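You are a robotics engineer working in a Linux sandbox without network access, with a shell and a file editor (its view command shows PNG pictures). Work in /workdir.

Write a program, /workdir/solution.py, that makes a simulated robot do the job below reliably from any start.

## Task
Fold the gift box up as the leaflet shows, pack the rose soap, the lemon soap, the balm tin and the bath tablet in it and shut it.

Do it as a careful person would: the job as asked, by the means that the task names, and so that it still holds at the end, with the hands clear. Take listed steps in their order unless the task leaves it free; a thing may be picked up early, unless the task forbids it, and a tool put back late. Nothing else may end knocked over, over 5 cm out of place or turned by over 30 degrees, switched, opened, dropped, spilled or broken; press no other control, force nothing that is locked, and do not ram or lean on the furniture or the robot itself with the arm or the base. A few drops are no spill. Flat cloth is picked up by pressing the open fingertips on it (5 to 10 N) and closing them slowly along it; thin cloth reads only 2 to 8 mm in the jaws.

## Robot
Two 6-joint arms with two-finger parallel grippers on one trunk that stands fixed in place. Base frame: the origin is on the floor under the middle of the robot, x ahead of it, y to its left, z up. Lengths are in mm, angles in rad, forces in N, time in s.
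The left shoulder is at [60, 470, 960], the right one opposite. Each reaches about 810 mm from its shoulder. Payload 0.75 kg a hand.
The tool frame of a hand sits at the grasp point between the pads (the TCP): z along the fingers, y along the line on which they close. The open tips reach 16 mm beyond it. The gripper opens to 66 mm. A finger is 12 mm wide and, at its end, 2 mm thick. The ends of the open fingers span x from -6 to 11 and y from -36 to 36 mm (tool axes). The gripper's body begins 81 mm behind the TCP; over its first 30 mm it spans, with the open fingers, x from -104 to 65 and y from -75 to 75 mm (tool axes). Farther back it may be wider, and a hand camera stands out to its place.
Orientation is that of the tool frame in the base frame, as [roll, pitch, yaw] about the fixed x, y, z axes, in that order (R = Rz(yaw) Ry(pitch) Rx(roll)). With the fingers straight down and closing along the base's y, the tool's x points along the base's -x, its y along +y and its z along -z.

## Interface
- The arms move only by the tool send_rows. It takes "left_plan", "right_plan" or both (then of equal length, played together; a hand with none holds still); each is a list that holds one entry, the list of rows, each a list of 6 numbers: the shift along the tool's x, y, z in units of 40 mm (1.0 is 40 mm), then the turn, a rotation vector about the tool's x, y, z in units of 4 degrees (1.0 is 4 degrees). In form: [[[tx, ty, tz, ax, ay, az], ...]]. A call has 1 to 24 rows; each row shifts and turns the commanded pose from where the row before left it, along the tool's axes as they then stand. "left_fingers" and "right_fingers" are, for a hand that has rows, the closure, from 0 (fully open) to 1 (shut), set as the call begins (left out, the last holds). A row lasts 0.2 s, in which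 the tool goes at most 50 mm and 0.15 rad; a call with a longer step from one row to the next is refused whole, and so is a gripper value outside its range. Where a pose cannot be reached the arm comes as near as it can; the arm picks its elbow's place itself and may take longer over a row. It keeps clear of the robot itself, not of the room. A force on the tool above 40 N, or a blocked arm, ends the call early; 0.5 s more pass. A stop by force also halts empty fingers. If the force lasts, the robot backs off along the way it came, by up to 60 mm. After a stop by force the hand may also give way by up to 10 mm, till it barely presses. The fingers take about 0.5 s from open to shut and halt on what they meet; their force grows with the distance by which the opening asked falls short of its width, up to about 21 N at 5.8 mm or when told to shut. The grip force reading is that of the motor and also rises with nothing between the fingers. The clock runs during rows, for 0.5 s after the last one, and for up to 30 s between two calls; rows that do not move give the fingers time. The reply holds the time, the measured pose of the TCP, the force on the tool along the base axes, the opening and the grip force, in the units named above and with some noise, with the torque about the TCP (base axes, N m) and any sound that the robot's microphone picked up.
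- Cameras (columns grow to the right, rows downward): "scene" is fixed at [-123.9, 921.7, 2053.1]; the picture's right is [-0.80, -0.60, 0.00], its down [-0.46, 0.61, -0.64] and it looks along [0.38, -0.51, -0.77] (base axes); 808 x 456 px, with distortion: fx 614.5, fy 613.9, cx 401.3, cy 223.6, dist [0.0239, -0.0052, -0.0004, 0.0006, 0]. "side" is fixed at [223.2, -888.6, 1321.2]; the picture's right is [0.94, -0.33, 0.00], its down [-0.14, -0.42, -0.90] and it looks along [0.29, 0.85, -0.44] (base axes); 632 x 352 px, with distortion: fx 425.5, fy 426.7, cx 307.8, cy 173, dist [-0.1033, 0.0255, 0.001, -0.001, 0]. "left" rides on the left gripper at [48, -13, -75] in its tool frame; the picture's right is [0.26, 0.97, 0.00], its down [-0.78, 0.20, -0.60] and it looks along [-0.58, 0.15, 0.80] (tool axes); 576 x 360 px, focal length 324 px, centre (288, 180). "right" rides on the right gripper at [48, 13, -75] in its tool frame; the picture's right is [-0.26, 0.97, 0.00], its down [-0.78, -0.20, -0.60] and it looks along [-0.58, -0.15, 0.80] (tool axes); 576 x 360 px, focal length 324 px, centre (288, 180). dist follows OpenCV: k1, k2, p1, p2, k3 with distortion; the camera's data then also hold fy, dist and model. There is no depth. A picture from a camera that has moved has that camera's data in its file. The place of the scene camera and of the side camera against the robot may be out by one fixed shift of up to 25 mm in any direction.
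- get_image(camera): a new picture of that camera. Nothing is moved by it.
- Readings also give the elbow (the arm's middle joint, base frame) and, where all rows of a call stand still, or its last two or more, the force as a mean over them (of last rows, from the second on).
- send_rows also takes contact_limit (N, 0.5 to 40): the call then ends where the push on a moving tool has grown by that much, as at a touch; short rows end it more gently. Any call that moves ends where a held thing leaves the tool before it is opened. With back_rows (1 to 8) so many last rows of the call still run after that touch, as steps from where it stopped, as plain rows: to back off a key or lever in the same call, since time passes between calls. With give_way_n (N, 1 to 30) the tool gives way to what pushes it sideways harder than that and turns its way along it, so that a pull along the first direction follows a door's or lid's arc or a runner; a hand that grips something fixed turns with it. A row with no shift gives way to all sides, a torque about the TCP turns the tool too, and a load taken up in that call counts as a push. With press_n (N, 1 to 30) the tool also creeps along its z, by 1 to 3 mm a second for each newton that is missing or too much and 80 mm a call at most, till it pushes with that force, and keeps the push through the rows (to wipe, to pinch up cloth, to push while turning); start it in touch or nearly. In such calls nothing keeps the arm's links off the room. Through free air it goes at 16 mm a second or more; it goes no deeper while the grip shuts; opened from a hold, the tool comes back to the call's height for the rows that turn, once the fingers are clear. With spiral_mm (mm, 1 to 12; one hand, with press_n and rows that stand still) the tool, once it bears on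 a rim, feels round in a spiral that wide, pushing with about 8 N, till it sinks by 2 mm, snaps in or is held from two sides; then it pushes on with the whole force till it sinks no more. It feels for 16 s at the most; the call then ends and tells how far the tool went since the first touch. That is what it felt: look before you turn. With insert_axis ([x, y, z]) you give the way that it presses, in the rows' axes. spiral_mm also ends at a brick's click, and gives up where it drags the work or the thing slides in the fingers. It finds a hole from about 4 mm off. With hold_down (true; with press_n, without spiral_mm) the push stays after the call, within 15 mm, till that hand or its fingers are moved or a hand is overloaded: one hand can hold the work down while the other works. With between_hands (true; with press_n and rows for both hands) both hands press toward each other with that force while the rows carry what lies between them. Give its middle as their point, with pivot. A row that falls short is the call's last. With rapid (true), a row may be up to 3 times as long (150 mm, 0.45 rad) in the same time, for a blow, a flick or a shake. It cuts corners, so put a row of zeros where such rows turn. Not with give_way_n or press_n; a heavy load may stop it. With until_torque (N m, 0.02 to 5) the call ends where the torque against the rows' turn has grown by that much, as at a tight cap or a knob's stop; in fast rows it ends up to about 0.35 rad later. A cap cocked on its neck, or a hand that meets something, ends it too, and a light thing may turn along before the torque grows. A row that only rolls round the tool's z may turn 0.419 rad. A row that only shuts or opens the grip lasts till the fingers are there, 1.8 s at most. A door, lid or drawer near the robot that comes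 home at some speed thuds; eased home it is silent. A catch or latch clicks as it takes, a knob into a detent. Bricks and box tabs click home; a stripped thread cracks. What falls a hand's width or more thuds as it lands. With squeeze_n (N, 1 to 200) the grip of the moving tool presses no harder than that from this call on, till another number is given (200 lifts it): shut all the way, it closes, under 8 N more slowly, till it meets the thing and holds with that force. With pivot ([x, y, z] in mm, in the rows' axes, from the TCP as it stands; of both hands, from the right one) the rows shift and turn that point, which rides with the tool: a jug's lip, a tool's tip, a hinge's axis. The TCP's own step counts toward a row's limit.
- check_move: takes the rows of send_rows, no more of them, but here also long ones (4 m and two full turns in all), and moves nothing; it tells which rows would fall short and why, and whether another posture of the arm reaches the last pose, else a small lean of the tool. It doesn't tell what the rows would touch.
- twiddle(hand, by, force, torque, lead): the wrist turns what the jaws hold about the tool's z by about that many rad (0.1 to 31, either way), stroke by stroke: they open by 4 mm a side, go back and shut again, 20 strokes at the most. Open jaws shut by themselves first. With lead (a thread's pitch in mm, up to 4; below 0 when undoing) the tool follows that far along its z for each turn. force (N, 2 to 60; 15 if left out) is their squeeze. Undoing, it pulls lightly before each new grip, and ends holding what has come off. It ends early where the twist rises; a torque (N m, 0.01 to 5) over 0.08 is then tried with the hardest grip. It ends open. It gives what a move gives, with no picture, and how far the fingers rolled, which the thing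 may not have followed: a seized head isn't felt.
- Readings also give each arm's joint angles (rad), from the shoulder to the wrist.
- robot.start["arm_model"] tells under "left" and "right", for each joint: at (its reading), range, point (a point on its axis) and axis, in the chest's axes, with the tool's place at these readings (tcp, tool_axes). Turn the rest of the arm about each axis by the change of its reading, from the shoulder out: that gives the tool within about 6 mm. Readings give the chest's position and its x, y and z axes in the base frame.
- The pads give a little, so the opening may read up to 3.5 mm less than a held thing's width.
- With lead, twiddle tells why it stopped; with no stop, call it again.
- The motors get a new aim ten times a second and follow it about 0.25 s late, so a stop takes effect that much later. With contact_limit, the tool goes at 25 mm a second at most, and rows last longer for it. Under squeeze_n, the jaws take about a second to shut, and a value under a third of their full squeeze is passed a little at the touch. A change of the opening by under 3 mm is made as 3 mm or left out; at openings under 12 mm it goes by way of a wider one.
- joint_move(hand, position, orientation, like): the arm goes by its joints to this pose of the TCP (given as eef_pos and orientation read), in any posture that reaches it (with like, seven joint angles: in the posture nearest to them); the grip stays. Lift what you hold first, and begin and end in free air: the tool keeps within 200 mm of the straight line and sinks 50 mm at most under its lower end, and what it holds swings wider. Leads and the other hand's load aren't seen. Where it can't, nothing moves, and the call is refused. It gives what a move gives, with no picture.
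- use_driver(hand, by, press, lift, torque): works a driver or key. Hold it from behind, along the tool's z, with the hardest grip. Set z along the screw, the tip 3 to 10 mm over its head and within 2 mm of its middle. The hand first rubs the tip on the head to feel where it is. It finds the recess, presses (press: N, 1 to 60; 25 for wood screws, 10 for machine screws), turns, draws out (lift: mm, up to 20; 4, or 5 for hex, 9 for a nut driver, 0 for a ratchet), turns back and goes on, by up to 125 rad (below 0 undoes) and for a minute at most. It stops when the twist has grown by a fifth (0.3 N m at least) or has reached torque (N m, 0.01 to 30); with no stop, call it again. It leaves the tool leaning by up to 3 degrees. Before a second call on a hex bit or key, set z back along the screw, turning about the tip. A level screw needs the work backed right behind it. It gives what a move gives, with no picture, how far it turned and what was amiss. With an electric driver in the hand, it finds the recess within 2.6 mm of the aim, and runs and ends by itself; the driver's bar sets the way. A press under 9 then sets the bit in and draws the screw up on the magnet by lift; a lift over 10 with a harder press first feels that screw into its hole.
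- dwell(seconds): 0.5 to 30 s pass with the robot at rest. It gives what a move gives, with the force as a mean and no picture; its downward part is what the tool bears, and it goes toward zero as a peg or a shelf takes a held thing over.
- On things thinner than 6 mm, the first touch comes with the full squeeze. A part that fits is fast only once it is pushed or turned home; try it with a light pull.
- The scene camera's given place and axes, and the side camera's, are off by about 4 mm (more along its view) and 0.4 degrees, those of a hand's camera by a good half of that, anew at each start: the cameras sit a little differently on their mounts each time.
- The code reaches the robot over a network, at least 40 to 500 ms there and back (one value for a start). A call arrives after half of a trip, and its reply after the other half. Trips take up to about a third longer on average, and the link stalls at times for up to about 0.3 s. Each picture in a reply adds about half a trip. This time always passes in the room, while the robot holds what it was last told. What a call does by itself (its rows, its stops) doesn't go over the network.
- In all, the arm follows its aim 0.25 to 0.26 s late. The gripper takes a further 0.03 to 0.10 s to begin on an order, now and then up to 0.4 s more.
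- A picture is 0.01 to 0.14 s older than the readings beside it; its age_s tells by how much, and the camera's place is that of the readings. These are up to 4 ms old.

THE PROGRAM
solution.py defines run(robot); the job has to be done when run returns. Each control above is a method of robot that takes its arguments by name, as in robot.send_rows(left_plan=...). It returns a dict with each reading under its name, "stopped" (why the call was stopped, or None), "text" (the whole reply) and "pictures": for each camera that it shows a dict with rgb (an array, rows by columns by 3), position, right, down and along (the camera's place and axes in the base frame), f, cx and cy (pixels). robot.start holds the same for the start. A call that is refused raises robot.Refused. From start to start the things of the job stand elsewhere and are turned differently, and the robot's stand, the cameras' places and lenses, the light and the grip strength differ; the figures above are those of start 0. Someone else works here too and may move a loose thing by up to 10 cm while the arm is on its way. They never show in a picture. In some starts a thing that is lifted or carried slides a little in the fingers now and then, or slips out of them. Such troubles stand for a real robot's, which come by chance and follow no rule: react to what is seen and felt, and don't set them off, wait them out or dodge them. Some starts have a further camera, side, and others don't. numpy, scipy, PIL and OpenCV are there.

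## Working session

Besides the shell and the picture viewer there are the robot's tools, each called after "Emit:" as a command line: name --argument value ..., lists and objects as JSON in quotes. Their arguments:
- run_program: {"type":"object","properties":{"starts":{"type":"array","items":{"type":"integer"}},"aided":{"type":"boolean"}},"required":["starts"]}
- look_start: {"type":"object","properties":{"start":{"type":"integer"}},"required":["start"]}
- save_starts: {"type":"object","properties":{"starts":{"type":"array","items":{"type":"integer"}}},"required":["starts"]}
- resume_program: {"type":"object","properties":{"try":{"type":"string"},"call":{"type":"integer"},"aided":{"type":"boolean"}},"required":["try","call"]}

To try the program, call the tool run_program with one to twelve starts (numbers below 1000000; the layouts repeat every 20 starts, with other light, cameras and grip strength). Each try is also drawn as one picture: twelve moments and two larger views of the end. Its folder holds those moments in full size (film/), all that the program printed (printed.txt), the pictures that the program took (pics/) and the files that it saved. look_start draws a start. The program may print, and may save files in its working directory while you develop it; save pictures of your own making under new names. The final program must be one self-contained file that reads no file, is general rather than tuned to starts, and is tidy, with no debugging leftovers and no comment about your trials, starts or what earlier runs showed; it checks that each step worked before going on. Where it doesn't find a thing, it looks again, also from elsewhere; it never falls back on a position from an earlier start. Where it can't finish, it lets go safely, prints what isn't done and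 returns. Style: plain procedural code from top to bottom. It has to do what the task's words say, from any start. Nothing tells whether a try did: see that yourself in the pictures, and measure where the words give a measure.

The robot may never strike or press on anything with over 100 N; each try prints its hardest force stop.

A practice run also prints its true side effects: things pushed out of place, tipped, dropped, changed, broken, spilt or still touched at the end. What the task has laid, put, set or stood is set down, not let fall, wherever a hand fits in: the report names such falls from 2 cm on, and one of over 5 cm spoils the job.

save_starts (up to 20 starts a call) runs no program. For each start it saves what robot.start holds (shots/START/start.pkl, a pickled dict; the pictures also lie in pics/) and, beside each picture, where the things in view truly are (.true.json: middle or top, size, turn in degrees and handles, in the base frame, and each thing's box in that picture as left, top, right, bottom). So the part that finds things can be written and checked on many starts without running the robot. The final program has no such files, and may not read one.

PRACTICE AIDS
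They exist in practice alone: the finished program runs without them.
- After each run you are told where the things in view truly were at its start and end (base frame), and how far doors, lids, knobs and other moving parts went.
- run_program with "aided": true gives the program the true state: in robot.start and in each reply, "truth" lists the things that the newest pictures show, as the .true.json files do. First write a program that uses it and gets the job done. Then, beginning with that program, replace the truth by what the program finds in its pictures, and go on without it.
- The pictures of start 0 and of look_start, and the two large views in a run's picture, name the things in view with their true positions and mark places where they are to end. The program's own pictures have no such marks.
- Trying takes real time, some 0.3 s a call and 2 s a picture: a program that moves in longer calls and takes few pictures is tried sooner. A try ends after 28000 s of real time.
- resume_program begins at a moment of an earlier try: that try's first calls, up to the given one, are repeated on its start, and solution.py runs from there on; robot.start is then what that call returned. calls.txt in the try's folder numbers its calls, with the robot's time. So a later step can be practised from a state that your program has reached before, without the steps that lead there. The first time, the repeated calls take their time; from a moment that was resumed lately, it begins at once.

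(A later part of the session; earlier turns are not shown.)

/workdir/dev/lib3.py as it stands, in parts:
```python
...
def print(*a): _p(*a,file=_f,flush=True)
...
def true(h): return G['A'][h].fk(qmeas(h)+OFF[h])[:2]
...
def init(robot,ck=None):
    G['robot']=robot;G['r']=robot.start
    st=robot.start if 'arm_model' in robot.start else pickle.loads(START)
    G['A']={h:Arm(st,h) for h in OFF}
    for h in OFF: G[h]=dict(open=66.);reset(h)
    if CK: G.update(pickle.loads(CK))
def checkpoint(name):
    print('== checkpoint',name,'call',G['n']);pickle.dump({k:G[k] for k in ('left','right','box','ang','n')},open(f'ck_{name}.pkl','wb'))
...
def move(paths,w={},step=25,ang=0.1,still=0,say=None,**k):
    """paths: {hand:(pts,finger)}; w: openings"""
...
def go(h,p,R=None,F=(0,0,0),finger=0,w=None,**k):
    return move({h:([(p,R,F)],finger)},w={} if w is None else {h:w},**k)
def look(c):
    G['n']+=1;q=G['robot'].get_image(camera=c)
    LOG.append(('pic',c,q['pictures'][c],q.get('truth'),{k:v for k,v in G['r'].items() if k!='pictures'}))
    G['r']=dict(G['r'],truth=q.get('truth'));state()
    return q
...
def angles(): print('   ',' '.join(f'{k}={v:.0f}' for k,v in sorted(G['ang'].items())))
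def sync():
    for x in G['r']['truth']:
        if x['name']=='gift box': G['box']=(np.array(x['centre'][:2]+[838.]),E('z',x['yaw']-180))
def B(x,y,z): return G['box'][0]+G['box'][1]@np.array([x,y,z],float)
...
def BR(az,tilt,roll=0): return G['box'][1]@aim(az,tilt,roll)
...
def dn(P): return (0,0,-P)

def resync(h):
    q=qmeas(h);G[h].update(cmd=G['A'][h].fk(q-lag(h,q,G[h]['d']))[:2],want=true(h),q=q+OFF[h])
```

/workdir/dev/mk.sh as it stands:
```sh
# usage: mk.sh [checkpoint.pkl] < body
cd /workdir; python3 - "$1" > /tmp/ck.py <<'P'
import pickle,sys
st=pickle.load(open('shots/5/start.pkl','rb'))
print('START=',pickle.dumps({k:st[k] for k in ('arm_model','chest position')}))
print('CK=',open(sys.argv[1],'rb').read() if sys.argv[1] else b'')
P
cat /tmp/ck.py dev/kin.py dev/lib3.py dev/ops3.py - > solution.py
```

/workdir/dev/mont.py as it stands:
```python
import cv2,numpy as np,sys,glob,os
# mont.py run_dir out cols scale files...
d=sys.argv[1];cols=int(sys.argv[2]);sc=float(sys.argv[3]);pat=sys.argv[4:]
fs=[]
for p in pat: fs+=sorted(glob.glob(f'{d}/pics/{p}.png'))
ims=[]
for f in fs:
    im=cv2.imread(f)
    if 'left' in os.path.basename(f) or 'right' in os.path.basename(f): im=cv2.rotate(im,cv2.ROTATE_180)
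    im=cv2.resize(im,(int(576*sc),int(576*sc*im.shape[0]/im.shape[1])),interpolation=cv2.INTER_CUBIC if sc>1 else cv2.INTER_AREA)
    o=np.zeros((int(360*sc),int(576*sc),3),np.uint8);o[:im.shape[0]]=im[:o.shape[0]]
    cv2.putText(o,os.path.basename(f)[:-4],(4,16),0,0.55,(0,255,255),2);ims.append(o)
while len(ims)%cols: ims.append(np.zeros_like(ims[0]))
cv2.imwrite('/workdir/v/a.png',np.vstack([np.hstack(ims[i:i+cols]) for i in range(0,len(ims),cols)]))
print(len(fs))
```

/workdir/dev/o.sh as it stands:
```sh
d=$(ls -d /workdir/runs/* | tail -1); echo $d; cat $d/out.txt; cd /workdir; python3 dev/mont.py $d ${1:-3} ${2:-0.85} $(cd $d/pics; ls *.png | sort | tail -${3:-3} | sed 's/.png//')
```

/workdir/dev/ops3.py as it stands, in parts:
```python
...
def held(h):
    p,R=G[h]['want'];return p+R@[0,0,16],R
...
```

```bash
cd /workdir; cat dev/ops3.py
```

```text
class Cr:
    """crease frame: u inward, v along, z up from the counter"""
    def __init__(s,x,y,az,roll,L,name): s.x,s.y,s.az,s.roll,s.L,s.name=x,y,az,roll,L,name;s.fa=-1 if roll<0 else 1
    def P(s,u,z,v=0):
        a=np.radians(s.az);return B(s.x+u*np.cos(a)-v*np.sin(a),s.y+u*np.sin(a)+v*np.cos(a),z)
    def R(s,t): return BR(s.az,t,s.roll)
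    def ang(s): return G['ang'].get(s.name,0)
def opened(h): G[h]['open']=G['r'][h+'_opening'];return G[h]['open']
def drag(h,dx,dy,at=(0,0),R=None,P=14):
    R=BR(0,0,-90) if R is None else R;d=np.array([dx,dy,0.]);u=d/np.linalg.norm(d)*0.3*P+dn(P)
    go(h,B(*at,70),R,w=66,say=False)
    move({h:([(B(*at,8),R),(B(*at,3),R,dn(P)),(B(*at,3),R,u),(B(*at,3)+d,R,u),(B(*at,3)+d,R),(B(*at,70)+d,R)],0)},step=10);look(h);sync()
NEAR=Cr(-76.5,0,0,-90,43,'rs');FAR=Cr(76.5,0,180,90,43,'ls')
def anchor(h,x,y,az,tilt=42,P=16,roll=0,w=0):
    R=BR(az,tilt,roll)
    go(h,B(x,y,90),R,w=w,say=False)
    move({h:([(B(x,y,10),R),(B(x,y,3),R,dn(P))],0)},step=15)

FRONT=Cr(0,81.5,-90,-90,90,'fw');INNER=Cr(0,128,-90,-90,43.5,'iw')
def other(h): return 'left' if h=='right' else 'right'
def held(h):
    p,R=G[h]['want'];return p+R@[0,0,16],R
def leanR(c,tilt,lean,yaw=10):
    R=G['box'][1]@E('x',lean)@aim(c.az,tilt,c.roll);u=c.P(1,0)-c.P(0,0)
    return R@E('z',-yaw*np.sign(R[2,0])*np.sign(R[:,1]@u)) if lean else R
def catch(h,c,v=0,tilt=6,lean=0,N=12,M=0.2,steps=(12,24,36,50),w=50,P=3,PA=22,R=None):
    fb=-c.fa;u=c.P(1,0)-c.P(0,0);R=leanR(c,tilt,lean) if R is None else R;th=0;o=other(h);pa,Ra=held(o)
    go(h,c.P(-c.L-8,60,v),R,finger=fb,w=w,say=False)
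    move({h:([(c.P(-c.L-8,6,v),R),(c.P(-c.L-8,0,v),R,dn(12))],fb)},step=12,say=False)
    z0=loc(tip(h,fb))[2]
    move({h:([(c.P(-c.L-8,z0,v),R,dn(P)),(c.P(-c.L+2,z0,v),R,u*P+dn(P))],fb)},step=3,say=False)
    move({h:([(c.P(-c.L,z0,v),R,u*N+dn(P))],fb),o:([(pa,Ra,dn(PA)-u*N*0.6)],0)},step=4,still=1)
    du=(tip(h,fb)-c.P(-c.L,0))@u;print('z0 %.1f du %.1f'%(z0,du))
    def pt(t,on=1,out=0):
        a=np.radians(t);e=np.array([-np.cos(a),np.sin(a)]);n=np.array([np.sin(a),np.cos(a)])
        p=(c.L+out)*e+[du,z0]
        f=on*(n*M*np.interp(t,(0,17,30,45),(0,1,0.7,0.5))/c.L*1e3-e*np.interp(t,(25,45),(N,9)))
        return c.P(p[0],p[1],v),R,u*f[0]+[0,0,f[1]-P*max(0,1-t/10)]
    for t in steps: move({h:([pt(a) for a in np.linspace(th,t,7)[1:]],fb),o:([(pa,Ra,dn(PA)-0.6*u*(pt(t)[2]@u))],0)},step=6);th=t
    move({h:([pt(th,0.3,0),pt(th-12,0,6),pt(th-28,0,14)],fb),o:([(pa,Ra,dn(PA))],0)},step=6)
    return du,z0,R
def sweep(h,c,v,du,z0,R,rb=30,steps=(90,130,145,155,163),Mend=0.7):
    fb=-c.fa;u=c.P(1,0)-c.P(0,0);th=c.ang();g0=min(c.L-rb,c.L*np.sin(np.radians(th))-1)
    def pt(t,on=1):
        a=np.radians(t);e=np.array([-np.cos(a),np.sin(a)]);n=np.array([np.sin(a),np.cos(a)])
        p=(c.L*e-[0,np.interp(t,(45,80),(g0,c.L-rb))] if t<90 else rb*e)+[du,1.5+z0]-1.5*n
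        f=on*n*np.interp(t,(30,130,163),(0.06,0.13,Mend))/(c.L if t<90 else rb)*1e3
        return c.P(p[0],p[1],v),R,u*f[0]+[0,0,f[1]]
    go(h,pt(th)[0]-u*10,R,finger=fb,step=12,say=False)
    go(h,pt(th)[0]+u*2,R,finger=fb,step=6)
    for t in steps: move({h:([pt(a) for a in np.linspace(th,t,6)[1:]],fb)},step=6,say=t>140);th=t
    move({h:([pt(a,k) for a,k in ((150,.3),(130,.5),(110,.2),(90,0),(70,0))]+[(c.P(-25,75,v),R)],fb)},step=10,say=False);look(h);sync();angles()
def side(h,c,v,v2,lean,**k):
    sweep(h,c,v2,*catch(h,c,v,lean=lean),**k)
def unanchor(h,to=None):
    p,R=held(h)
    move({h:([(p,R),(p+[0,0,12],R),(p+[0,0,80],R)]+([(to,R)] if to is not None else []),0)},step=20,say=False);sync()
def ear(h,sx,sy,lean=22,z=12,wend=10):
    R0=G['box'][1]@E('x',-sy*lean)@aim(0,0,90*sy);fi=1 if R0[:,1]@BV(-sx,0,0)>0 else -1
    def Q(a,b,dz=0,t=0): return B(sx*(76.5-a),sy*(78.3+b),z+dz),Rot.from_rotvec(BV(0,sx,0)*np.radians(t)).as_matrix()@R0
    go(h,*Q(-44,38,50,10),finger=-fi,w=54,say=False)
    move({h:([Q(-44,28,0,10),Q(-22,32,0,10),Q(0,38,0,10),Q(20,34,0,10),Q(34,18,0,10),Q(38,0,0,10)],-fi)},step=10)
    move({h:([Q(34,18,0,10),Q(20,40,15,10),Q(15,50,45,5),Q(-40,52,45)],-fi)},step=15)
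    move({h:([Q(12,42),Q(28,28),Q(37,10),Q(36,-4),Q(34,-12)],fi)},step=8)
    move({h:([Q(-3,-16)],-fi)},w={h:42},step=6)
    move({h:([Q(-2,-28)],-fi)},w={h:28},step=4)
    move({h:([Q(-2,-32)],-fi)},w={h:wend},step=4,still=1)
    move({h:([Q(-2,-28)],-fi)},w={h:28},step=4,say=False)
    move({h:([Q(-6,-16)],-fi)},w={h:46},step=4,say=False)
    move({h:([Q(-10,-10),Q(-10,16),Q(-10,30,55)],-fi)},step=10,say=False);look(h);sync();angles()
def FQ(y,z,t,f=(0,0)): return B(0,y,z-4),FRONT.R(t),BV(0,*f)
def front1(h):
    go(h,*FQ(180,40,30),finger=1,w=24,say=False)
    go(h,*FQ(176,4,30),finger=1,step=12)
    move({h:([FQ(165,6,30),FQ(157,18,30,(-2,3)),FQ(150,34,30,(-2,3))],1)},step=5)
    move({h:([FQ(81.5+75*np.cos(a),1.5+75*np.sin(a),30,(-2.5*np.sin(a),2.5*np.cos(a))) for a in np.radians([40,55,70,85,100])],1)},step=7)
    move({h:([FQ(56,71,30,(-4,-3)),FQ(48,60,30,(-3,-5))],1)},step=5)
    move({h:([FQ(60,72,30),FQ(85,78,30),FQ(130,78,30)],1)},step=12)
def chain(fw,phi,r=30,off=1.5):
    e=lambda a:np.array([np.cos(np.radians(a)),np.sin(np.radians(a))])
    return np.array([81.5,1.5])+43.1*e(fw)+6.6*e(fw+min(0.85*phi,90))+r*e(fw+phi)+off*e(fw+phi-90),e(fw+phi+90)
def front2(h,r=30):
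    fw,ph=G['ang']['fw'],G['ang']['wt']+G['ang']['iw']
    def Q(fw,phi,t,F,off=1.5):
        p,n=chain(fw,phi,r,off);return FQ(*p,t,n*F*[phi<=90,1])
    p,R,_=Q(fw,ph,30,0,16)
    go(h,p+[0,0,30],R,finger=-1,w=50,say=False);go(h,p,R,finger=-1)
    move({h:([Q(fw,ph,30,0),Q(60,ph+8,30,2),Q(75,ph+16,30,3),Q(87,ph+28,30,3)],-1)},step=8)
    move({h:([Q(89,75,28,5),Q(90,92,20,6)],-1)},step=5,w={h:43})
    look('side');checkpoint('fb')
    for phi,t in ((110,8),(125,0),(145,0),(165,0),(180,0)):
        p=chain(90,phi,r)[0]
        move({h:([Q(90,phi,t,5)],-1)},w={h:(83-p[0])/np.cos(np.radians(t))},step=4,ang=0.07)
    look('side');checkpoint('fc')
    move({h:([FQ(78,14,0)],0)},w={h:2},step=4,still=2)
    move({h:([FQ(78,14,0)],0)},w={h:30},step=4,still=1)
    go(h,*FQ(78,80,0));look(h);sync();angles()
def thing(n): return [x for x in G['r']['truth'] if x['name']==n][0]
def carry(h,to,yaw=0,lean=0):
    R=BR(-90,0,-90);R=G['box'][1]@E('x',-lean)@aim(-90,0,-90)
    go(h,B(0,78.3,90),R,w=40,say=False);go(h,B(0,78.3,22),R,step=15)
    go(h,B(0,78.3,22),R,w=0,still=2)
    Q=E('z',yaw)@G['box'][1].T;p=np.array([*to,838.])+Q@BV(0,78.3,22)
    go(h,p,Q@R,step=12);go(h,p,w=40,still=1,say=False);go(h,p+[0,0,70],say=False);look('scene');sync();print(G['box'][0])
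def pack(h,name,sx,sy,lean=12):
    x=thing(name);c=np.array(x['centre'],float);c[2]=838;yaw=(x['yaw']+90+90)%180-90 if 'soap' in name else 0
    R=E('z',yaw)@E('x',-lean)@aim(0,0,90);R2=G['box'][1]@E('x',-lean)@aim(0,0,90);d=np.array([0,-np.sin(np.radians(lean))*8,0])
    go(h,c+[0,0,70],R,w=66,say=False);go(h,c+d+[0,0,2],R,step=15)
    r=go(h,c+d+[0,0,2],R,still=4,squeeze_n=10,**{h+'_fingers':1});w=opened(h)
    move({h:([(c+[0,0,70],R),(B(sx*30,sy*30,70),R2),(B(sx*30,sy*30,15)+d,R2),(B(sx*30,sy*30,4)+d,R2)],0)},step=20)
    go(h,B(sx*30,sy*30,4)+d,R2,w=w+12,still=2,squeeze_n=200,say=False);go(h,B(sx*30,sy*30,80),R2,say=False);look('scene')
    print(name,loc(np.array(thing(name)['centre'])),thing(name)['yaw'])
NWING=Cr(-72,-200,0,-90,34.5,'rlw');FWING=Cr(72,-200,180,90,34.5,'llw');FLAP=Cr(0,-278,90,90,34,'lf')
```

```bash
cd /workdir; tail -30 runs/055_start5/solution.py | cut -c1-400; cat runs/055_start5/out.txt | tail -20; tail -12 runs/050_start5/solution.py | cut -c1-400; cat dev/vis.py; cat dev/vfit.py
```

```text
        move({h:([Q(90,phi,t,5)],-1)},w={h:(83-p[0])/np.cos(np.radians(t))},step=4,ang=0.07)
    look('side');checkpoint('fc')
    move({h:([FQ(78,14,0)],0)},w={h:2},step=4,still=2)
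    move({h:([FQ(78,14,0)],0)},w={h:30},step=4,still=1)
    go(h,*FQ(78,80,0));look(h);sync();angles()
def thing(n): return [x for x in G['r']['truth'] if x['name']==n][0]
def carry(h,to,yaw=0,lean=0):
    R=BR(-90,0,-90);R=G['box'][1]@E('x',-lean)@aim(-90,0,-90)
    go(h,B(0,78.3,90),R,w=40,say=False);go(h,B(0,78.3,22),R,step=15)
    go(h,B(0,78.3,22),R,w=0,still=2)
    Q=E('z',yaw)@G['box'][1].T;p=np.array([*to,838.])+Q@BV(0,78.3,22)
    go(h,p,Q@R,step=12);go(h,p,w=40,still=1,say=False);go(h,p+[0,0,70],say=False);look('scene');sync();print(G['box'][0])
def pack(h,name,sx,sy,lean=12):
    x=thing(name);c=np.array(x['centre'],float);c[2]=838;yaw=(x['yaw']+90+90)%180-90 if 'soap' in name else 0
    R=E('z',yaw)@E('x',-lean)@aim(0,0,90);R2=G['box'][1]@E('x',-lean)@aim(0,0,90);d=np.array([0,-np.sin(np.radians(lean))*8,0])
    go(h,c+[0,0,70],R,w=66,say=False);go(h,c+d+[0,0,2],R,step=15)
    r=go(h,c+d+[0,0,2],R,still=4,squeeze_n=10,**{h+'_fingers':1});w=opened(h)
    move({h:([(c+[0,0,70],R),(B(sx*30,sy*30,70),R2),(B(sx*30,sy*30,15)+d,R2),(B(sx*30,sy*30,4)+d,R2)],0)},step=20)
    go(h,B(sx*30,sy*30,4)+d,R2,w=w+12,still=2,squeeze_n=200,say=False);go(h,B(sx*30,sy*30,80),R2,say=False);look('scene')
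    print(name,loc(np.array(thing(name)['centre'])),thing(name)['yaw'])
NWING=Cr(-72,-200,0,-90,34.5,'rlw');FWING=Cr(72,-200,180,90,34.5,'llw');FLAP=Cr(0,-278,90,90,34,'lf')
def run(robot):
    init(robot);look('scene');sync()
    k=dict(rb=22,steps=(90,130,150,170),Mend=0.25)
    go('right',B(60,-300,120),say=False);unanchor('left')
    anchor('left',-15,-185,-90,tilt=38,P=16,w=50)
    R=leanR(FWING,6,20);go('right',FWING.P(-50,70,40),R,finger=-FWING.fa,w=50,say=False)
    sweep('right',FWING,40,0,3.7,R,**k)
    go('right',B(60,-300,150),say=False);unanchor('left',B(0,0,150))
    checkpoint('lidparts');look('side');look('scene')
l [ -15 -185    3] e[-4  1 -2] F[ 1  1 20] o50  | 398,101 y0 
r [ 102 -240    6] e[1 4 5] F[ 5  3 -2] o50  | 398,101 y0 
r [  54 -240   17] e[-8  4 -1] F[6 2 2] o51  | 398,101 y0 llw=158 
r [  51 -240   10] e[-8  4  0] F[ 2 -2 14] o50  | 398,101 y0 llw=172 
    fw=90 iw=100 lbe=92 lf=90 lfe=99 llw=91 ls=90 rbe=88 rfe=90 rlw=89 rs=90 wt=80
== checkpoint lidparts call 268
    move({h:([FQ(78,14,0)],0)},w={h:30},step=4,still=1)
    go(h,*FQ(78,80,0));look(h);sync();angles()
def run(robot):
    init(robot);look('scene');sync();h='left';r=31
    for phi,t in ((110,8),(125,0),(140,0),(155,0),(168,0),(180,0)):
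        p=chain(90,phi,r)[0]
        move({h:([FQ(*p,t,(0,-12))],-1)},w={h:(84-p[0])/np.cos(np.radians(t))},step=4,ang=0.07)
    move({h:([FQ(78,13,0,(0,-10))],0)},w={h:0},step=4,still=2)
    checkpoint('fc');angles()
    move({h:([FQ(78,13,0,(0,-22))],0)},step=4,still=2);angles()
    move({h:([FQ(78,16,0)],0)},w={h:30},step=4,still=1)
    go(h,*FQ(78,80,0));look(h);sync();angles();checkpoint('front');look('side')
import numpy as np, cv2
from scipy.spatial.transform import Rotation as Rot

TABLE = 838.0
HALF = 1.5


def mirrored(points):
    return points + [(-x, y) for x, y in reversed(points)]


def blank_panels():
    """Each panel of the flat blank: name -> (parent, point on its crease, crease axis, outline)."""
    panels = {
        'base': (None, None, None, mirrored([(76.5, -81.5), (76.5, 81.5)])),
        'front': ('base', (0, 81.5), (1, 0), mirrored([(76.5, 81.5), (76.5, 124.6)])),
        'top': ('front', (0, 124.6), (1, 0), mirrored([(73.5, 124.6), (73.5, 131.2)])),
        'inner': ('top', (0, 131.2), (1, 0), mirrored([(73.5, 131.2), (70.5, 171.5), (60, 171.5), (58, 174.3),
                                                      (27, 174.3), (25, 171.5)])),
        'back': ('base', (0, -81.5), (-1, 0), mirrored([(76.5, -124.7), (76.5, -81.5)])),
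        'lid': ('back', (0, -124.7), (-1, 0), mirrored([(72, -278), (72, -124.7)])),
        'flap': ('lid', (0, -278), (-1, 0), mirrored([(55, -312), (66, -278)])),
    }
    for tag, s in (('far', 1), ('near', -1)):
        def side(points):
            return [(s * x, y) for x, y in points][::s]
        panels[tag] = ('base', (s * 76.5, 0), (0, -s), side([(76.5, -78.3), (119.5, -78.3), (119.5, 78.3), (76.5, 78.3)]))
        panels[tag + '_fore'] = (tag, (0, 78.3), (1, 0), side([(79.5, 78.3), (118, 78.3), (118, 115), (106.5, 133.5), (79.5, 133.5)]))
        panels[tag + '_aft'] = (tag, (0, -78.3), (-1, 0), side([(79.5, -129), (106.5, -129), (118, -110), (118, -78.3), (79.5, -78.3)]))
        panels[tag + '_wing'] = ('lid', (s * 72, 0), (0, -s), side([(72, -271), (106.5, -258), (106.5, -170), (99, -154), (90.5, -141),
                                                                  (82, -134), (72, -131)]))
    return panels


PANELS = blank_panels()
NAMES = list(PANELS)
SLOTS = [[(s * 24, 72.5), (s * 24, 77.5), (s * 61, 77.5), (s * 61, 72.5)][::s] for s in (1, -1)]


def label_map():
    labels = np.full((2200, 1200), -1, np.int16)
    for i, poly in [(i, PANELS[n][3]) for i, n in enumerate(NAMES)] + [(-1, s) for s in SLOTS]:
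        cv2.fillPoly(labels, [np.round((np.array(poly) + (150, 340)) * 64).astype(np.int32)], i, shift=4)
    return labels


LABELS = label_map()


def label_at(x, y):
    return LABELS[np.clip(np.round((y + 340) * 4), 0, 2199).astype(int), np.clip(np.round((x + 150) * 4), 0, 1199).astype(int)]


def cut_edges():
    """Samples along the cut edges: panel index, flat point, outward normal."""
    out = []
    for i, poly in [(i, PANELS[n][3]) for i, n in enumerate(NAMES)] + [(0, s) for s in SLOTS]:
        for a, b in zip(np.array(poly, float), np.roll(np.array(poly, float), -1, 0)):
            length = np.linalg.norm(b - a)
            n = np.array([b[1] - a[1], a[0] - b[0]]) / length
            count = int(round((length - 2) / 3))
            for k in range(count):
                p = a + (b - a) * (1 + (length - 2) * (k + 0.5) / count) / length
                if label_at(*(p + n)) < 0:
                    out.append([i, *p, *n])
    out = np.array(out)
    return out[:, 0].astype(int), np.c_[out[:, 1:3], 0 * out[:, 0]], np.c_[out[:, 3:5], 0 * out[:, 0]]


EDGE_PANEL, EDGE_POINT, EDGE_NORMAL = cut_edges()


def rot(v):
    return cv2.Rodrigues(np.array(v, float))[0]


def frames(R, t, angles):
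    """Rotation and shift that take each panel from the flat blank to its place."""
    out = {'base': (R, t)}
    for name, (parent, point, axis, _) in PANELS.items():
        if parent:
            Rp, tp = out[parent]
            Q = rot(np.radians(angles.get(name, 0)) * np.array([*axis, 0]))
            c = np.array([*point, 0])
            out[name] = (Rp @ Q, tp + Rp @ (c - Q @ c))
    return np.array([out[n][0] for n in NAMES]), np.array([out[n][1] for n in NAMES])


def project(cam, P):
    d = P - cam['position']
    z = np.maximum(d @ cam['along'], 1)
    x, y = d @ cam['right'] / z, d @ cam['down'] / z
    if 'dist' in cam:
        k1, k2, p1, p2, k3 = cam['dist']
        r = np.minimum(x * x + y * y, 1.5)
        s = 1 + k1 * r + k2 * r * r + k3 * r ** 3
        x, y = x * s + 2 * p1 * x * y + p2 * (r + 2 * x * x), y * s + p1 * (r + 2 * y * y) + 2 * p2 * x * y
    return np.stack([cam['f'] * x + cam['cx'] - 0.5, cam.get('fy', cam['f']) * y + cam['cy'] - 0.5], -1)


def first_hit(Rs, ts, eye, P):
    """Where the rays from eye through P first meet card, as a share of the way to P (inf if nowhere)."""
    best = np.full(len(P), np.inf)
    for i in range(len(NAMES)):
        o, d = (eye - ts[i]) @ Rs[i], (P - eye) @ Rs[i]
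        k = (np.sign(o[2]) * HALF - o[2]) / np.where(np.abs(d[:, 2]) < 1e-9, 1e-9, d[:, 2])
        hit = (k > 0) & (label_at(o[0] + k * d[:, 0], o[1] + k * d[:, 1]) == i)
        best = np.where(hit, np.minimum(best, k), best)
    return best


def teal_maps(rgb):
    """How much teal each pixel holds, and its brightness."""
    f = cv2.GaussianBlur(rgb.astype(np.float32), (0, 0), 0.7)
    r, g, b = f[..., 0], f[..., 1], f[..., 2]
    return (g + b) / 2 - r - 1.5 * np.maximum(np.abs(g - b) - 0.15 * g, 0), g


def sample(image, uv):
    return cv2.remap(image, uv[..., 0].astype(np.float32), uv[..., 1].astype(np.float32), cv2.INTER_LINEAR, borderMode=cv2.BORDER_REPLICATE)


def seen_edges(cam, Rs, ts):
    """The outline samples that should show in a picture: panel, flat point, pixel, outward pixel normal, and whether a cut edge lies beyond."""
    R, t, eye = Rs[EDGE_PANEL], ts[EDGE_PANEL], cam['position']
    mid = np.einsum('nij,nj->ni', R, EDGE_POINT) + t
    out = np.einsum('nij,nj->ni', R, EDGE_NORMAL)
    view = eye - mid
    far = np.linalg.norm(view, axis=1)
    facing = np.einsum('ni,ni->n', view, R[:, :, 2]) / far
    flat = EDGE_POINT + np.outer(np.sign(facing), [0, 0, HALF])
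    P = np.einsum('nij,nj->ni', R, flat) + t
    uv = project(cam, P)
    along = project(cam, P + np.cross(R[:, :, 2], out)) - uv
    normal = along[:, ::-1] * (1, -1) / (np.linalg.norm(along, axis=1)[:, None] + 1e-9)
    gain = np.einsum('ni,ni->n', project(cam, P + out) - uv, normal)
    normal *= np.sign(gain)[:, None]
    step = np.clip(2.0 / (np.abs(gain) + 1e-6), 0, 8)[:, None]
    band = np.einsum('ni,ni->n', view, out) / far * 2 * HALF * cam['f'] / far
    h, w = cam['rgb'].shape[:2]
    ok = (np.abs(facing) > 0.12) & (uv > 5).all(1) & (uv < (w - 6, h - 6)).all(1) & ((P - eye) @ cam['along'] > 30)
    ok &= first_hit(Rs, ts, eye, P - step * out) > 1 - 1.5 / far
    behind = first_hit(Rs, ts, eye, P + step * out)
    ok &= (behind > 1 - 1.5 / far) & (np.isinf(behind) | (band > 1.5))
    return EDGE_PANEL[ok], flat[ok], uv[ok], normal[ok], band[ok] > 1.5


def edge_profiles(maps, uv, normal, cut, reach):
    """For each sample and each offset along its normal, how strongly teal ends there."""
    offsets = np.arange(-reach - 4, reach + 4.01, 0.5)
    at = uv[:, None] + offsets[None, :, None] * normal[:, None]
    teal, light = sample(maps[0], at), sample(maps[1], at)
    n = len(offsets) - 16
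    inside, outside = (teal[:, 2:2 + n] + teal[:, 5:5 + n]) / 2, teal[:, 11:11 + n]
    level = (light[:, 2:2 + n] + light[:, 5:5 + n]) / 2 + 8
    drop = (teal[:, 6:6 + n] - teal[:, 10:10 + n]) / level
    good = (inside / level > 0.2) & (outside < 0.55 * inside) & (level > 32)
    good &= cut[:, None] | (light[:, 14:14 + n] > 0.5 * level)
    return offsets[8:8 + n], np.where(good, np.clip(drop, 0, None), 0)


def match_edges(maps, uv, normal, cut, reach):
    offsets, score = edge_profiles(maps, uv, normal, cut, reach)
    k = np.argmax(score * (1 - 0.5 * (offsets / (reach + 1)) ** 2), 1)
    rows = np.arange(len(k))
    near = np.clip(k[:, None] + np.arange(-2, 3), 0, len(offsets) - 1)
    weight = score[rows[:, None], near] ** 2 + 1e-9
    return (weight * offsets[near]).sum(1) / weight.sum(1), score[rows, k] > 0.07
import sys;sys.path.insert(0,'/workdir/dev')
from vis import *
def fit_cam(cam,tcp,R0,t0,ang,free=(),reaches=(50,35,25,16,10,6,4,3,3)):
    """box fixed; solve the hand's error (shift, turn about tcp) and free angles"""
    maps=teal_maps(cam['rgb']);x=np.zeros(6+len(free));sig=np.array([8,8,8,.07,.07,.07]+[20]*len(free))
    def st(x):
        Q=rot(x[3:6]);c=dict(cam,position=tcp+x[:3]+Q@(cam['position']-tcp),right=Q@cam['right'],down=Q@cam['down'],along=Q@cam['along'])
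        a=dict(ang);a.update({n:ang.get(n,0)+v for n,v in zip(free,x[6:])})
        return c,frames(R0,t0,a)
    for reach in reaches:
        c,(Rs,ts)=st(x);pi,fl,uv,nr,cut=seen_edges(c,Rs,ts)
        if len(pi)<10:return None
        off,ok=match_edges(maps,uv,nr,cut,reach);n=len(pi)
        if ok.sum()<10:return None
        pi,fl,tg,nr=pi[ok],fl[ok],(uv+off[:,None]*nr)[ok],nr[ok]
        def res(x):
            c,(Rs,ts)=st(x);return np.einsum('ni,ni->n',project(c,np.einsum('nij,nj->ni',Rs[pi],fl)+ts[pi])-tg,nr)
        for it in range(4):
            r=res(x);J=np.array([(res(x+1e-3*sig*e)-r)/1e-3 for e in np.eye(len(x))]).T
            s=max(0.7,reach/5);w=1/(1+(r/s)**2)/(s*s)/4
            H=J.T@(w[:,None]*J)+np.eye(len(x));x=x-sig*np.linalg.solve(H,J.T@(w*r)+x/sig)
    return x,sig*np.sqrt(np.diag(np.linalg.inv(H))),(np.abs(r)<1.5).sum(),n,np.sqrt(np.mean(r[np.abs(r)<2]**2)),st(x),(pi,fl,tg,r,nr)
def draw(cam,Rs,ts,tg=None,sc=2):
    im=cv2.resize(cam['rgb'][...,::-1],None,fx=sc,fy=sc,interpolation=cv2.INTER_CUBIC)
    for u in seen_edges(cam,Rs,ts)[2]: cv2.circle(im,tuple(int(v) for v in np.round((u+.5)*sc-.5)),1,(0,0,255),-1)
    return im
```

View /workdir/v/a.png

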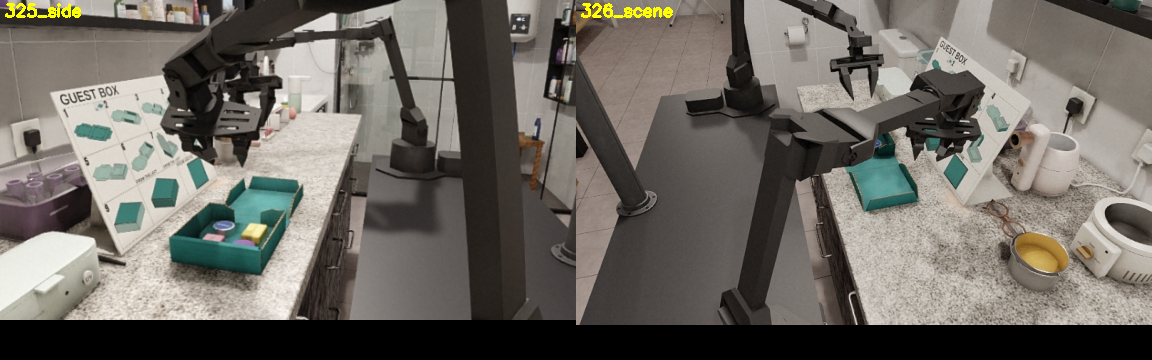

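```bash
cd /workdir; ls v pics | head -80; ls runs/00[1-6]*/pics | head -80; cat runs/055_start5/printed.txt | head; python3 -c "
import json
print(json.dumps(json.load(open('shots/5/pics/000_scene.true.json'))if True else 0)[:6000])"
```

```text
pics:

v:
a.png
blank.png
sc0.png
sc12.png
sc16.png
sc4.png
sc8.png
runs/002_start0/pics:
000_left.json
000_left.png
000_right.json
000_right.png
000_scene.json
000_scene.png
000_side.json
000_side.png
003_right.json
003_right.png
006_right.json
006_right.png
008_right.json
008_right.png
010_right.json
010_right.png
013_right.json
013_right.png
016_right.json
016_right.png
018_right.json
018_right.png
021_right.json
021_right.png
022_scene.json
022_scene.png

runs/003_start5/pics:
000_left.json
000_left.png
000_right.json
000_right.png
000_scene.json
000_scene.png
000_side.json
000_side.png
004_left.json
004_left.png
006_left.json
006_left.png
008_left.json
008_left.png
010_left.json
010_left.png
013_left.json
013_left.png
015_left.json
015_left.png
017_left.json
017_left.png
021_right.json
021_right.png
023_right.json
023_right.png
026_right.json
026_right.png
028_right.json
028_right.png
030_right.json
030_right.png

runs/004_start5/pics:
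000_left.json
000_left.png
000_right.json
000_right.png
000_scene.json
000_scene.png
000_side.json
000_side.png
002_right.json
002_right.png
033_right.json
033_right.png
045_right.json
045_right.png
052_right.json
052_right.png

{"time_s": 0.0, "things": [{"name": "gift box", "centre": [410.0, -100.0, 839.0], "size": [153.0, 163.0, 3.0], "yaw": 180.0, "tilt": 0, "foot_top_z": [838.0, 841.0], "box": [386, 228, 492, 298]}, {"name": "rose soap", "centre": [441.0, 216.0, 847.0], "size": [52.0, 36.0, 18.0], "yaw": -105.0, "tilt": 0, "foot_top_z": [838.0, 856.0], "box": [398, 162, 414, 179]}, {"name": "gift box inside", "top": [410.0, -102.0, 841.0], "size": [126.0, 126.0], "yaw": 180.0}, {"name": "lemon soap", "centre": [341.0, 139.0, 847.0], "size": [52.0, 36.0, 18.0], "yaw": -80.0, "tilt": 0, "foot_top_z": [838.0, 856.0], "box": [360, 183, 383, 204]}, {"name": "balm tin", "centre": [426.0, 142.0, 847.0], "size": [41.0, 41.0, 18.0], "yaw": -7.0, "tilt": 0, "foot_top_z": [838.0, 856.0], "box": [400, 179, 418, 196]}, {"name": "bath tablet", "centre": [355.0, 224.0, 847.0], "size": [42.0, 42.0, 18.0], "yaw": -4.0, "tilt": 0, "foot_top_z": [838.0, 856.0], "box": [362, 166, 378, 181]}, {"name": "gift box right front ear", "centre": [312.0, 5.0, 839.0], "handles": [[316.0, 26.0, 839.0]], "moves": "turns", "axis": [1.0, 0.0, 0.0], "pivot": [311.0, -22.0, 839.0], "now": -0.0, "shut_open": [90.0, 0.0], "box": [363, 224, 385, 244]}, {"name": "gift box right side", "centre": [312.0, -100.0, 839.0], "moves": "turns", "axis": [0.0, 1.0, 0.0], "pivot": [333.0, -100.0, 839.0], "now": 0.0, "shut_open": [90.0, 0.0], "box": [365, 241, 409, 302]}, {"name": "gift box front wall", "centre": [410.0, 3.0, 839.0], "moves": "turns", "axis": [1.0, 0.0, 0.0], "pivot": [410.0, -19.0, 839.0], "now": -0.0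, "shut_open": [90.0, 0.0], "box": [380, 215, 459, 240]}, {"name": "gift box wall top", "centre": [410.0, 28.0, 839.0], "moves": "turns", "axis": [1.0, 0.0, 0.0], "pivot": [410.0, 24.0, 839.0], "now": 0.0, "shut_open": [90.0, 0.0], "box": [382, 214, 450, 227]}, {"name": "gift box inner wall", "centre": [410.0, 52.0, 839.0], "handles": [[410.0, 65.0, 839.0]], "moves": "turns", "axis": [1.0, 0.0, 0.0], "pivot": [410.0, 31.0, 839.0], "now": 0.0, "shut_open": [90.0, 0.0], "box": [378, 203, 449, 224]}, {"name": "gift box right back ear", "centre": [312.0, -203.0, 839.0], "handles": [[316.0, -221.0, 839.0]], "moves": "turns", "axis": [-1.0, 0.0, 0.0], "pivot": [311.0, -179.0, 839.0], "now": 0.0, "shut_open": [90.0, 0.0], "box": [386, 296, 416, 322]}, {"name": "UV steriliser start button", "centre": [543.0, 300.0, 868.0], "handles": [[542.0, 300.0, 868.0]], "moves": "slides", "axis": [1.0, 0.0, 0.0], "now": -0.0, "shut_open": [0.0, 2.0], "box": [434, 137, 437, 145]}, {"name": "gift box back wall", "centre": [410.0, -204.0, 839.0], "moves": "turns", "axis": [-1.0, 0.0, 0.0], "pivot": [410.0, -182.0, 839.0], "now": -0.0, "shut_open": [90.0, 0.0], "box": [409, 281, 502, 317]}, {"name": "gift box left front ear", "centre": [508.0, 5.0, 839.0], "handles": [[499.0, 26.0, 839.0]], "moves": "turns", "axis": [1.0, 0.0, 0.0], "pivot": [509.0, -22.0, 839.0], "now": -0.0, "shut_open": [90.0, 0.0], "box": [451, 210, 478, 229]}, {"name": "gift box left side", "centre": [508.0, -100.0, 839.0], "moves": "turns", "axis": [0.0, -1.0, 0.0], "pivot": [487.0, -100.0, 839.0], "now": 0.0, "shut_open": [90.0, 0.0], "box": [459, 225, 513, 281]}]}
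```

```bash
cd /workdir; python3 dev/mont.py runs/002_start0 3 0.9 003_right 006_right 008_right 010_right 013_right 016_right 018_right 021_right 022_scene
```

```text
9
```

View /workdir/v/a.png

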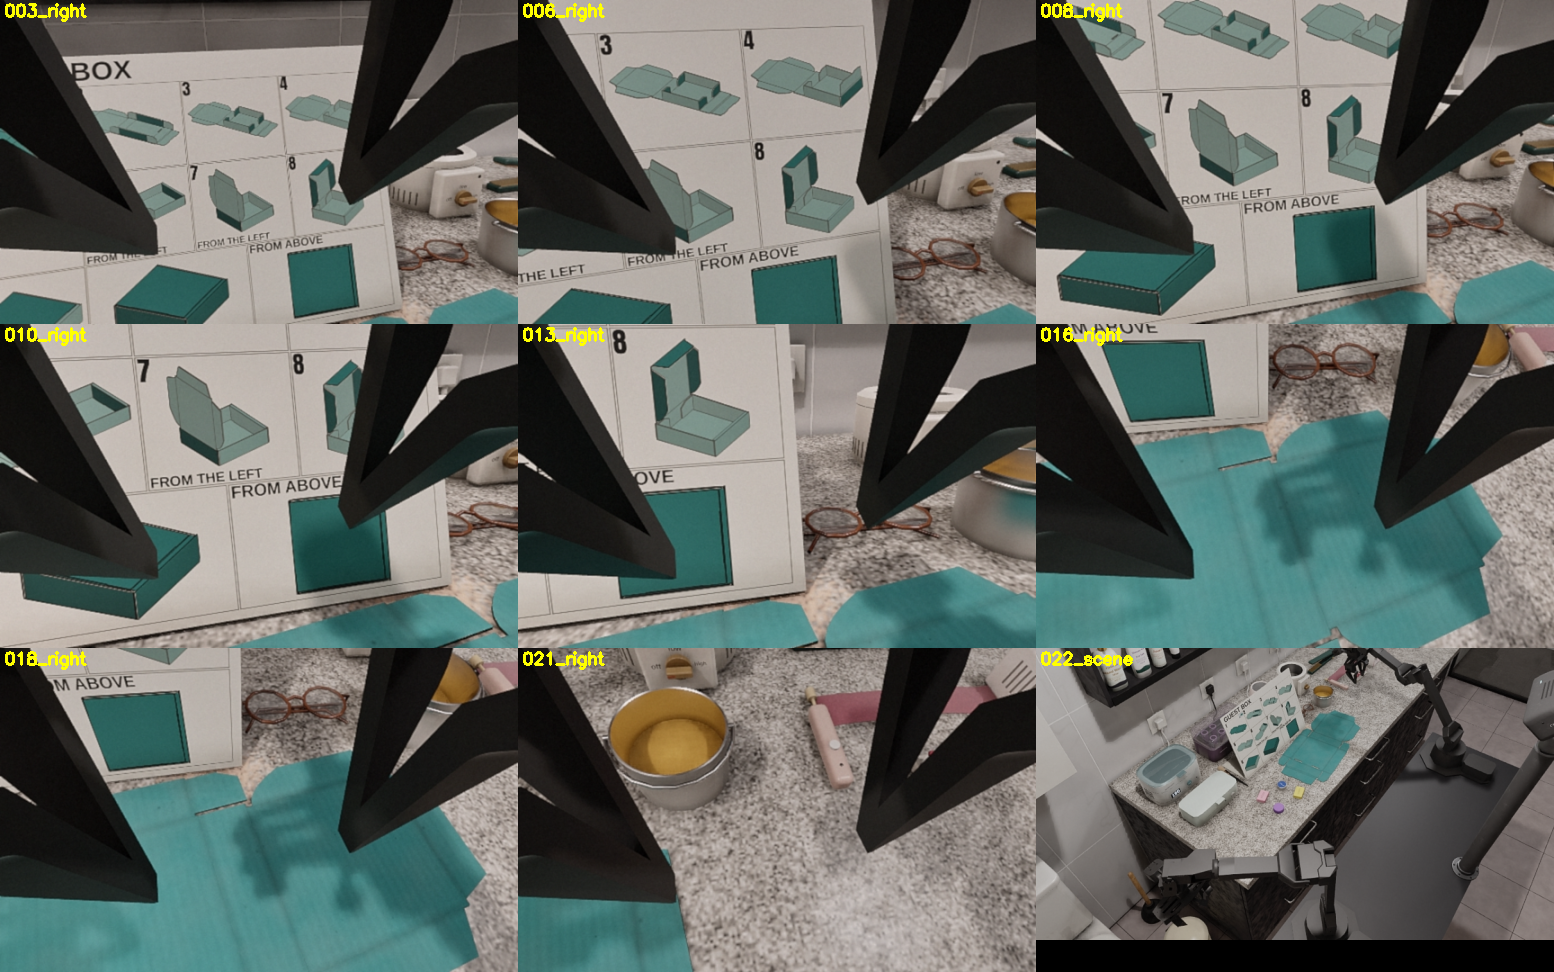

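```bash
cd /workdir; cat >> dev/ops3.py <<'E'
def lidpt(b,l,r,off=1.5):
    e=lambda a:np.array([-np.cos(np.radians(a)),np.sin(np.radians(a))])
    return np.array([-81.5,1.5])+43.2*e(b)+r*e(b+l)+off*e(b+l-90),e(b+l+90)
E
sh dev/mk.sh runs/055_start5/ck_lidparts.pkl <<'E'
def run(robot):
    init(robot);look('scene');sync()
    R=BR(-90,30,0)
    go('left',B(0,78,100),R,w=40,say=False);move({'left':([(B(0,78,50),R),(B(0,78,42),R,dn(10))],0)},step=12)
    h='right';R=BR(90,5,90)
    go(h,B(0,-278,90),R,w=40,say=False);go(h,B(0,-278,14),R,step=15);go(h,B(0,-278,14),R,w=0,still=3)
    for t in (15,30,45,55):
        move({h:([(B(0,*lidpt(t,0,153.3,-12.5)[0]),BR(90,5-t*0.7,90))],0)},step=10)
    look('side')
    p,R=held(h);go(h,p,R,w=60,still=1);go(h,p+R@[0,0,-50],R);look('side');angles();checkpoint('lifted')
E
```

```text
(no output)
```

Emit:
resume_program --try "055_start5" --call 268 --aided true

```text
start 5: the program ran to its end; ended at 525 s after 14 calls; force stops 0; side effects: guest box roll is still touched; picture: runs/056_start5/film.png
truly, at the start (base frame, mm): gift box middle [410.0, -100.0, 839.0], turned 180.0 degrees; rose soap middle [441.0, 216.0, 847.0], turned -105.0 degrees; gift box inside top [410.0, -102.0, 841.0], turned 180.0 degrees; lemon soap middle [341.0, 139.0, 847.0], turned -80.0 degrees; balm tin middle [426.0, 142.0, 847.0], turned -7.0 degrees; bath tablet middle [355.0, 224.0, 847.0], turned -4.0 degrees; gift box right front ear middle [312.0, 5.0, 839.0], turned to -0.0 degrees (shut 90.0, open 0.0); gift box right side middle [312.0, -100.0, 839.0], turned to 0.0 degrees (shut 90.0, open 0.0); gift box front wall middle [410.0, 3.0, 839.0], turned to -0.0 degrees (shut 90.0, open 0.0); gift box wall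 top middle [410.0, 28.0, 839.0], turned to 0.0 degrees (shut 90.0, open 0.0); gift box inner wall middle [410.0, 52.0, 839.0], turned to 0.0 degrees (shut 90.0, open 0.0); gift box right back ear middle [312.0, -203.0, 839.0], turned to 0.0 degrees (shut 90.0, open 0.0); UV steriliser start button middle [543.0, 300.0, 868.0], slid to -0.0 (shut 0.0, open 2.0); gift box back wall middle [410.0, -204.0, 839.0], turned to -0.0 degrees (shut 90.0, open 0.0); gift box left front ear middle [508.0, 5.0, 839.0], turned to -0.0 degrees (shut 90.0, open 0.0); gift box left side middle [508.0, -100.0, 839.0], turned to 0.0 degrees (shut 90.0, open 0.0)
truly, at the end (base frame, mm): gift box middle [400.0, 101.0, 839.0], turned -179.0 degrees; rose soap middle [429.0, 132.0, 850.0], turned -90.0 degrees; gift box inside top [400.0, 99.0, 841.0], turned -179.0 degrees; lemon soap middle [370.0, 69.0, 850.0], turned -89.0 degrees; balm tin middle [430.0, 69.0, 850.0], turned -7.0 degrees; bath tablet middle [369.0, 131.0, 850.0], turned -3.0 degrees; gift box wall top middle [399.0, 179.0, 883.0], turned to 80.6 degrees (shut 90.0, open 0.0); gift box front wall middle [399.0, 182.0, 861.0], turned to 90.6 degrees (shut 90.0, open 0.0); gift box inner wall middle [399.0, 175.0, 862.0], turned to 98.3 degrees (shut 90.0, open 0.0); gift box left side middle [477.0, 102.0, 861.0], turned to 88.7 degrees (shut 90.0, open 0.0); gift box right side middle [323.0, 100.0, 861.0], turned to 88.7 degrees (shut 90.0, open 0.0); gift box right lid wing middle [330.0, -93.0, 884.0], turned to 89.2 degrees (shut 90.0, open 0.0); gift box lid flap middle [403.0, -162.0, 913.0], turned to 81.0 degrees (shut 90.0, open 0.0); gift box lid middle [402.0, -95.0, 868.0], turned to 21.6 degrees (shut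 90.0, open 0.0); gift box left lid wing middle [474.0, -90.0, 884.0], turned to 90.9 degrees (shut 90.0, open 0.0); gift box right back ear middle [348.0, 21.0, 861.0], turned to 87.5 degrees (shut 90.0, open 0.0)
truly, parts that move: gift box right front ear turns from 90 (shut) to 0 (open) degrees: -0 at the start, -0 to -0 on the way, -0 at the end; gift box right side turns from 90 (shut) to 0 (open) degrees: 0 at the start, 0 to 88.7 on the way, 88.7 at the end; gift box front wall turns from 90 (shut) to 0 (open) degrees: -0 at the start, -0 to 90.6 on the way, 90.6 at the end; gift box wall top turns from 90 (shut) to 0 (open) degrees: 0 at the start, 0 to 80.6 on the way, 80.6 at the end; gift box inner wall turns from 90 (shut) to 0 (open) degrees: 0 at the start, 0 to 98.4 on the way, 98.3 at the end; gift box right back ear turns from 90 (shut) to 0 (open) degrees: 0 at the start, 0 to 87.5 on the way, 87.5 at the end; UV steriliser start button slides from 0 (shut) to 2 (open) mm: -0 at the start, -0 to -0 on the way, -0 at the end; gift box back wall turns from 90 (shut) to 0 (open) degrees: -0 at the start, -0 to 0.1 on the way, -0 at the end
```

```bash
cd /workdir; sh dev/o.sh 2 1 2
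```

```text
/workdir/runs/056_start5
l [ 0 78 42] e[0 1 2] F[ 0  2 18] o41  | 398,101 y0 
r [   0 -278   14] e[-1  6  3] F[1 1 1] o40  | 398,100 y0 
r [   0 -278   14] e[ 0 -1  3] F[-5 -7 11] o2  | 398,101 y0 lf=88 
r [   0 -268   64] e[ 2 -2  2] F[-3 -6  0] o2  | 399,101 y0 lf=80 l=8 
r [   0 -245  111] e[3 0 3] F[-5 -7 -2] o2  | 399,101 y0 lf=73 l=20 
IK miss right [   0.  -211.6  149.3] 48.4 [ 53.5  55.6  14.8 -20.5 126.   43.1]
!! None []
r [   0 -212  149] e[ 3  2 -2] F[-4 -5  0] o2  | 399,101 y0 lf=62 l=40 
IK miss right [   0.  -184.   169.6] 60.5 [ 56.4  53.9  19.2 -22.5 120.3  45.7]
r [   0 -184  170] e[  6  -6 -19] F[ -6 -10  12] o2  | 400,101 y1 lf=54 l=62 
IK miss right [   0.  -184.   169.6] 60.5 [ 56.4  53.9  19.2 -22.5 120.3  45.7]
r [   0 -184  170] e[  5   3 -44] F[4 6 0] o60  | 400,101 y1 lf=81 l=22 
IK miss right [   0.  -156.4  211.3] 82.5 [ 57.9  51.1  19.2 -20.4 119.5  48. ]
r [   0 -156  211] e[-11 -10 -50] F[ 2  2 -1] o60  | 400,101 y1 
    fw=90 iw=100 l=22 lbe=92 lf=81 lfe=90 llw=91 ls=90 rbe=88 rfe=90 rlw=89 rs=90 wt=80
== checkpoint lifted call 282
2
```

View /workdir/v/a.png

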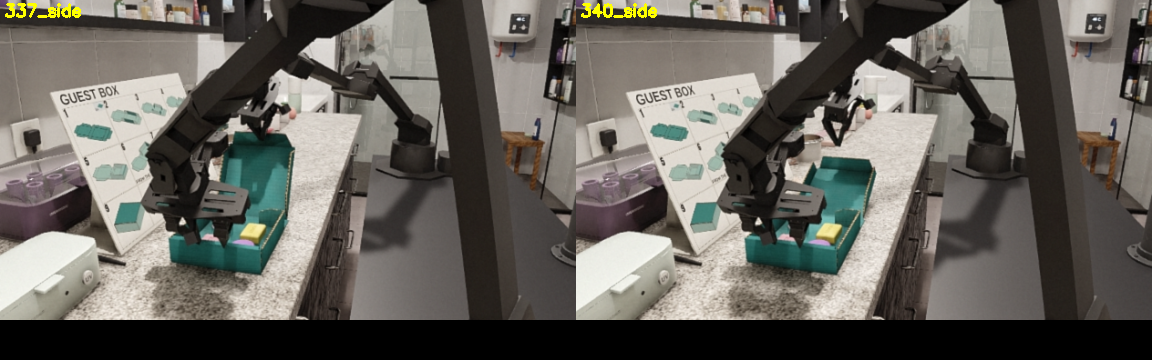

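```bash
cd /workdir; sh dev/mk.sh runs/056_start5/ck_lifted.pkl <<'E'
def run(robot):
    init(robot);resync('right');look('scene');sync()
    h='right';R=BR(90,35,0)
    go(h,B(0,-300,170),BR(90,10,90),w=50,say=False);go(h,B(0,-310,120),R,say=False);go(h,B(0,-295,35),R)
    def Q(b,l,r=135):
        if b+l<55: p=lidpt(b,l,153,7)[0]+18*np.array([0.57,-0.82])
        else: p=lidpt(b,l,r,5)[0]
        return B(0,*p),R
    for seq in ([(0,22),(10,28),(20,33)],[(30,35),(45,38),(60,40)],[(75,40),(90,40)],[(90,55)]):
        move({h:([Q(*a) for a in seq],0)},step=10);look('side');angles()
    checkpoint('half')
E
```

```text
(no output)
```

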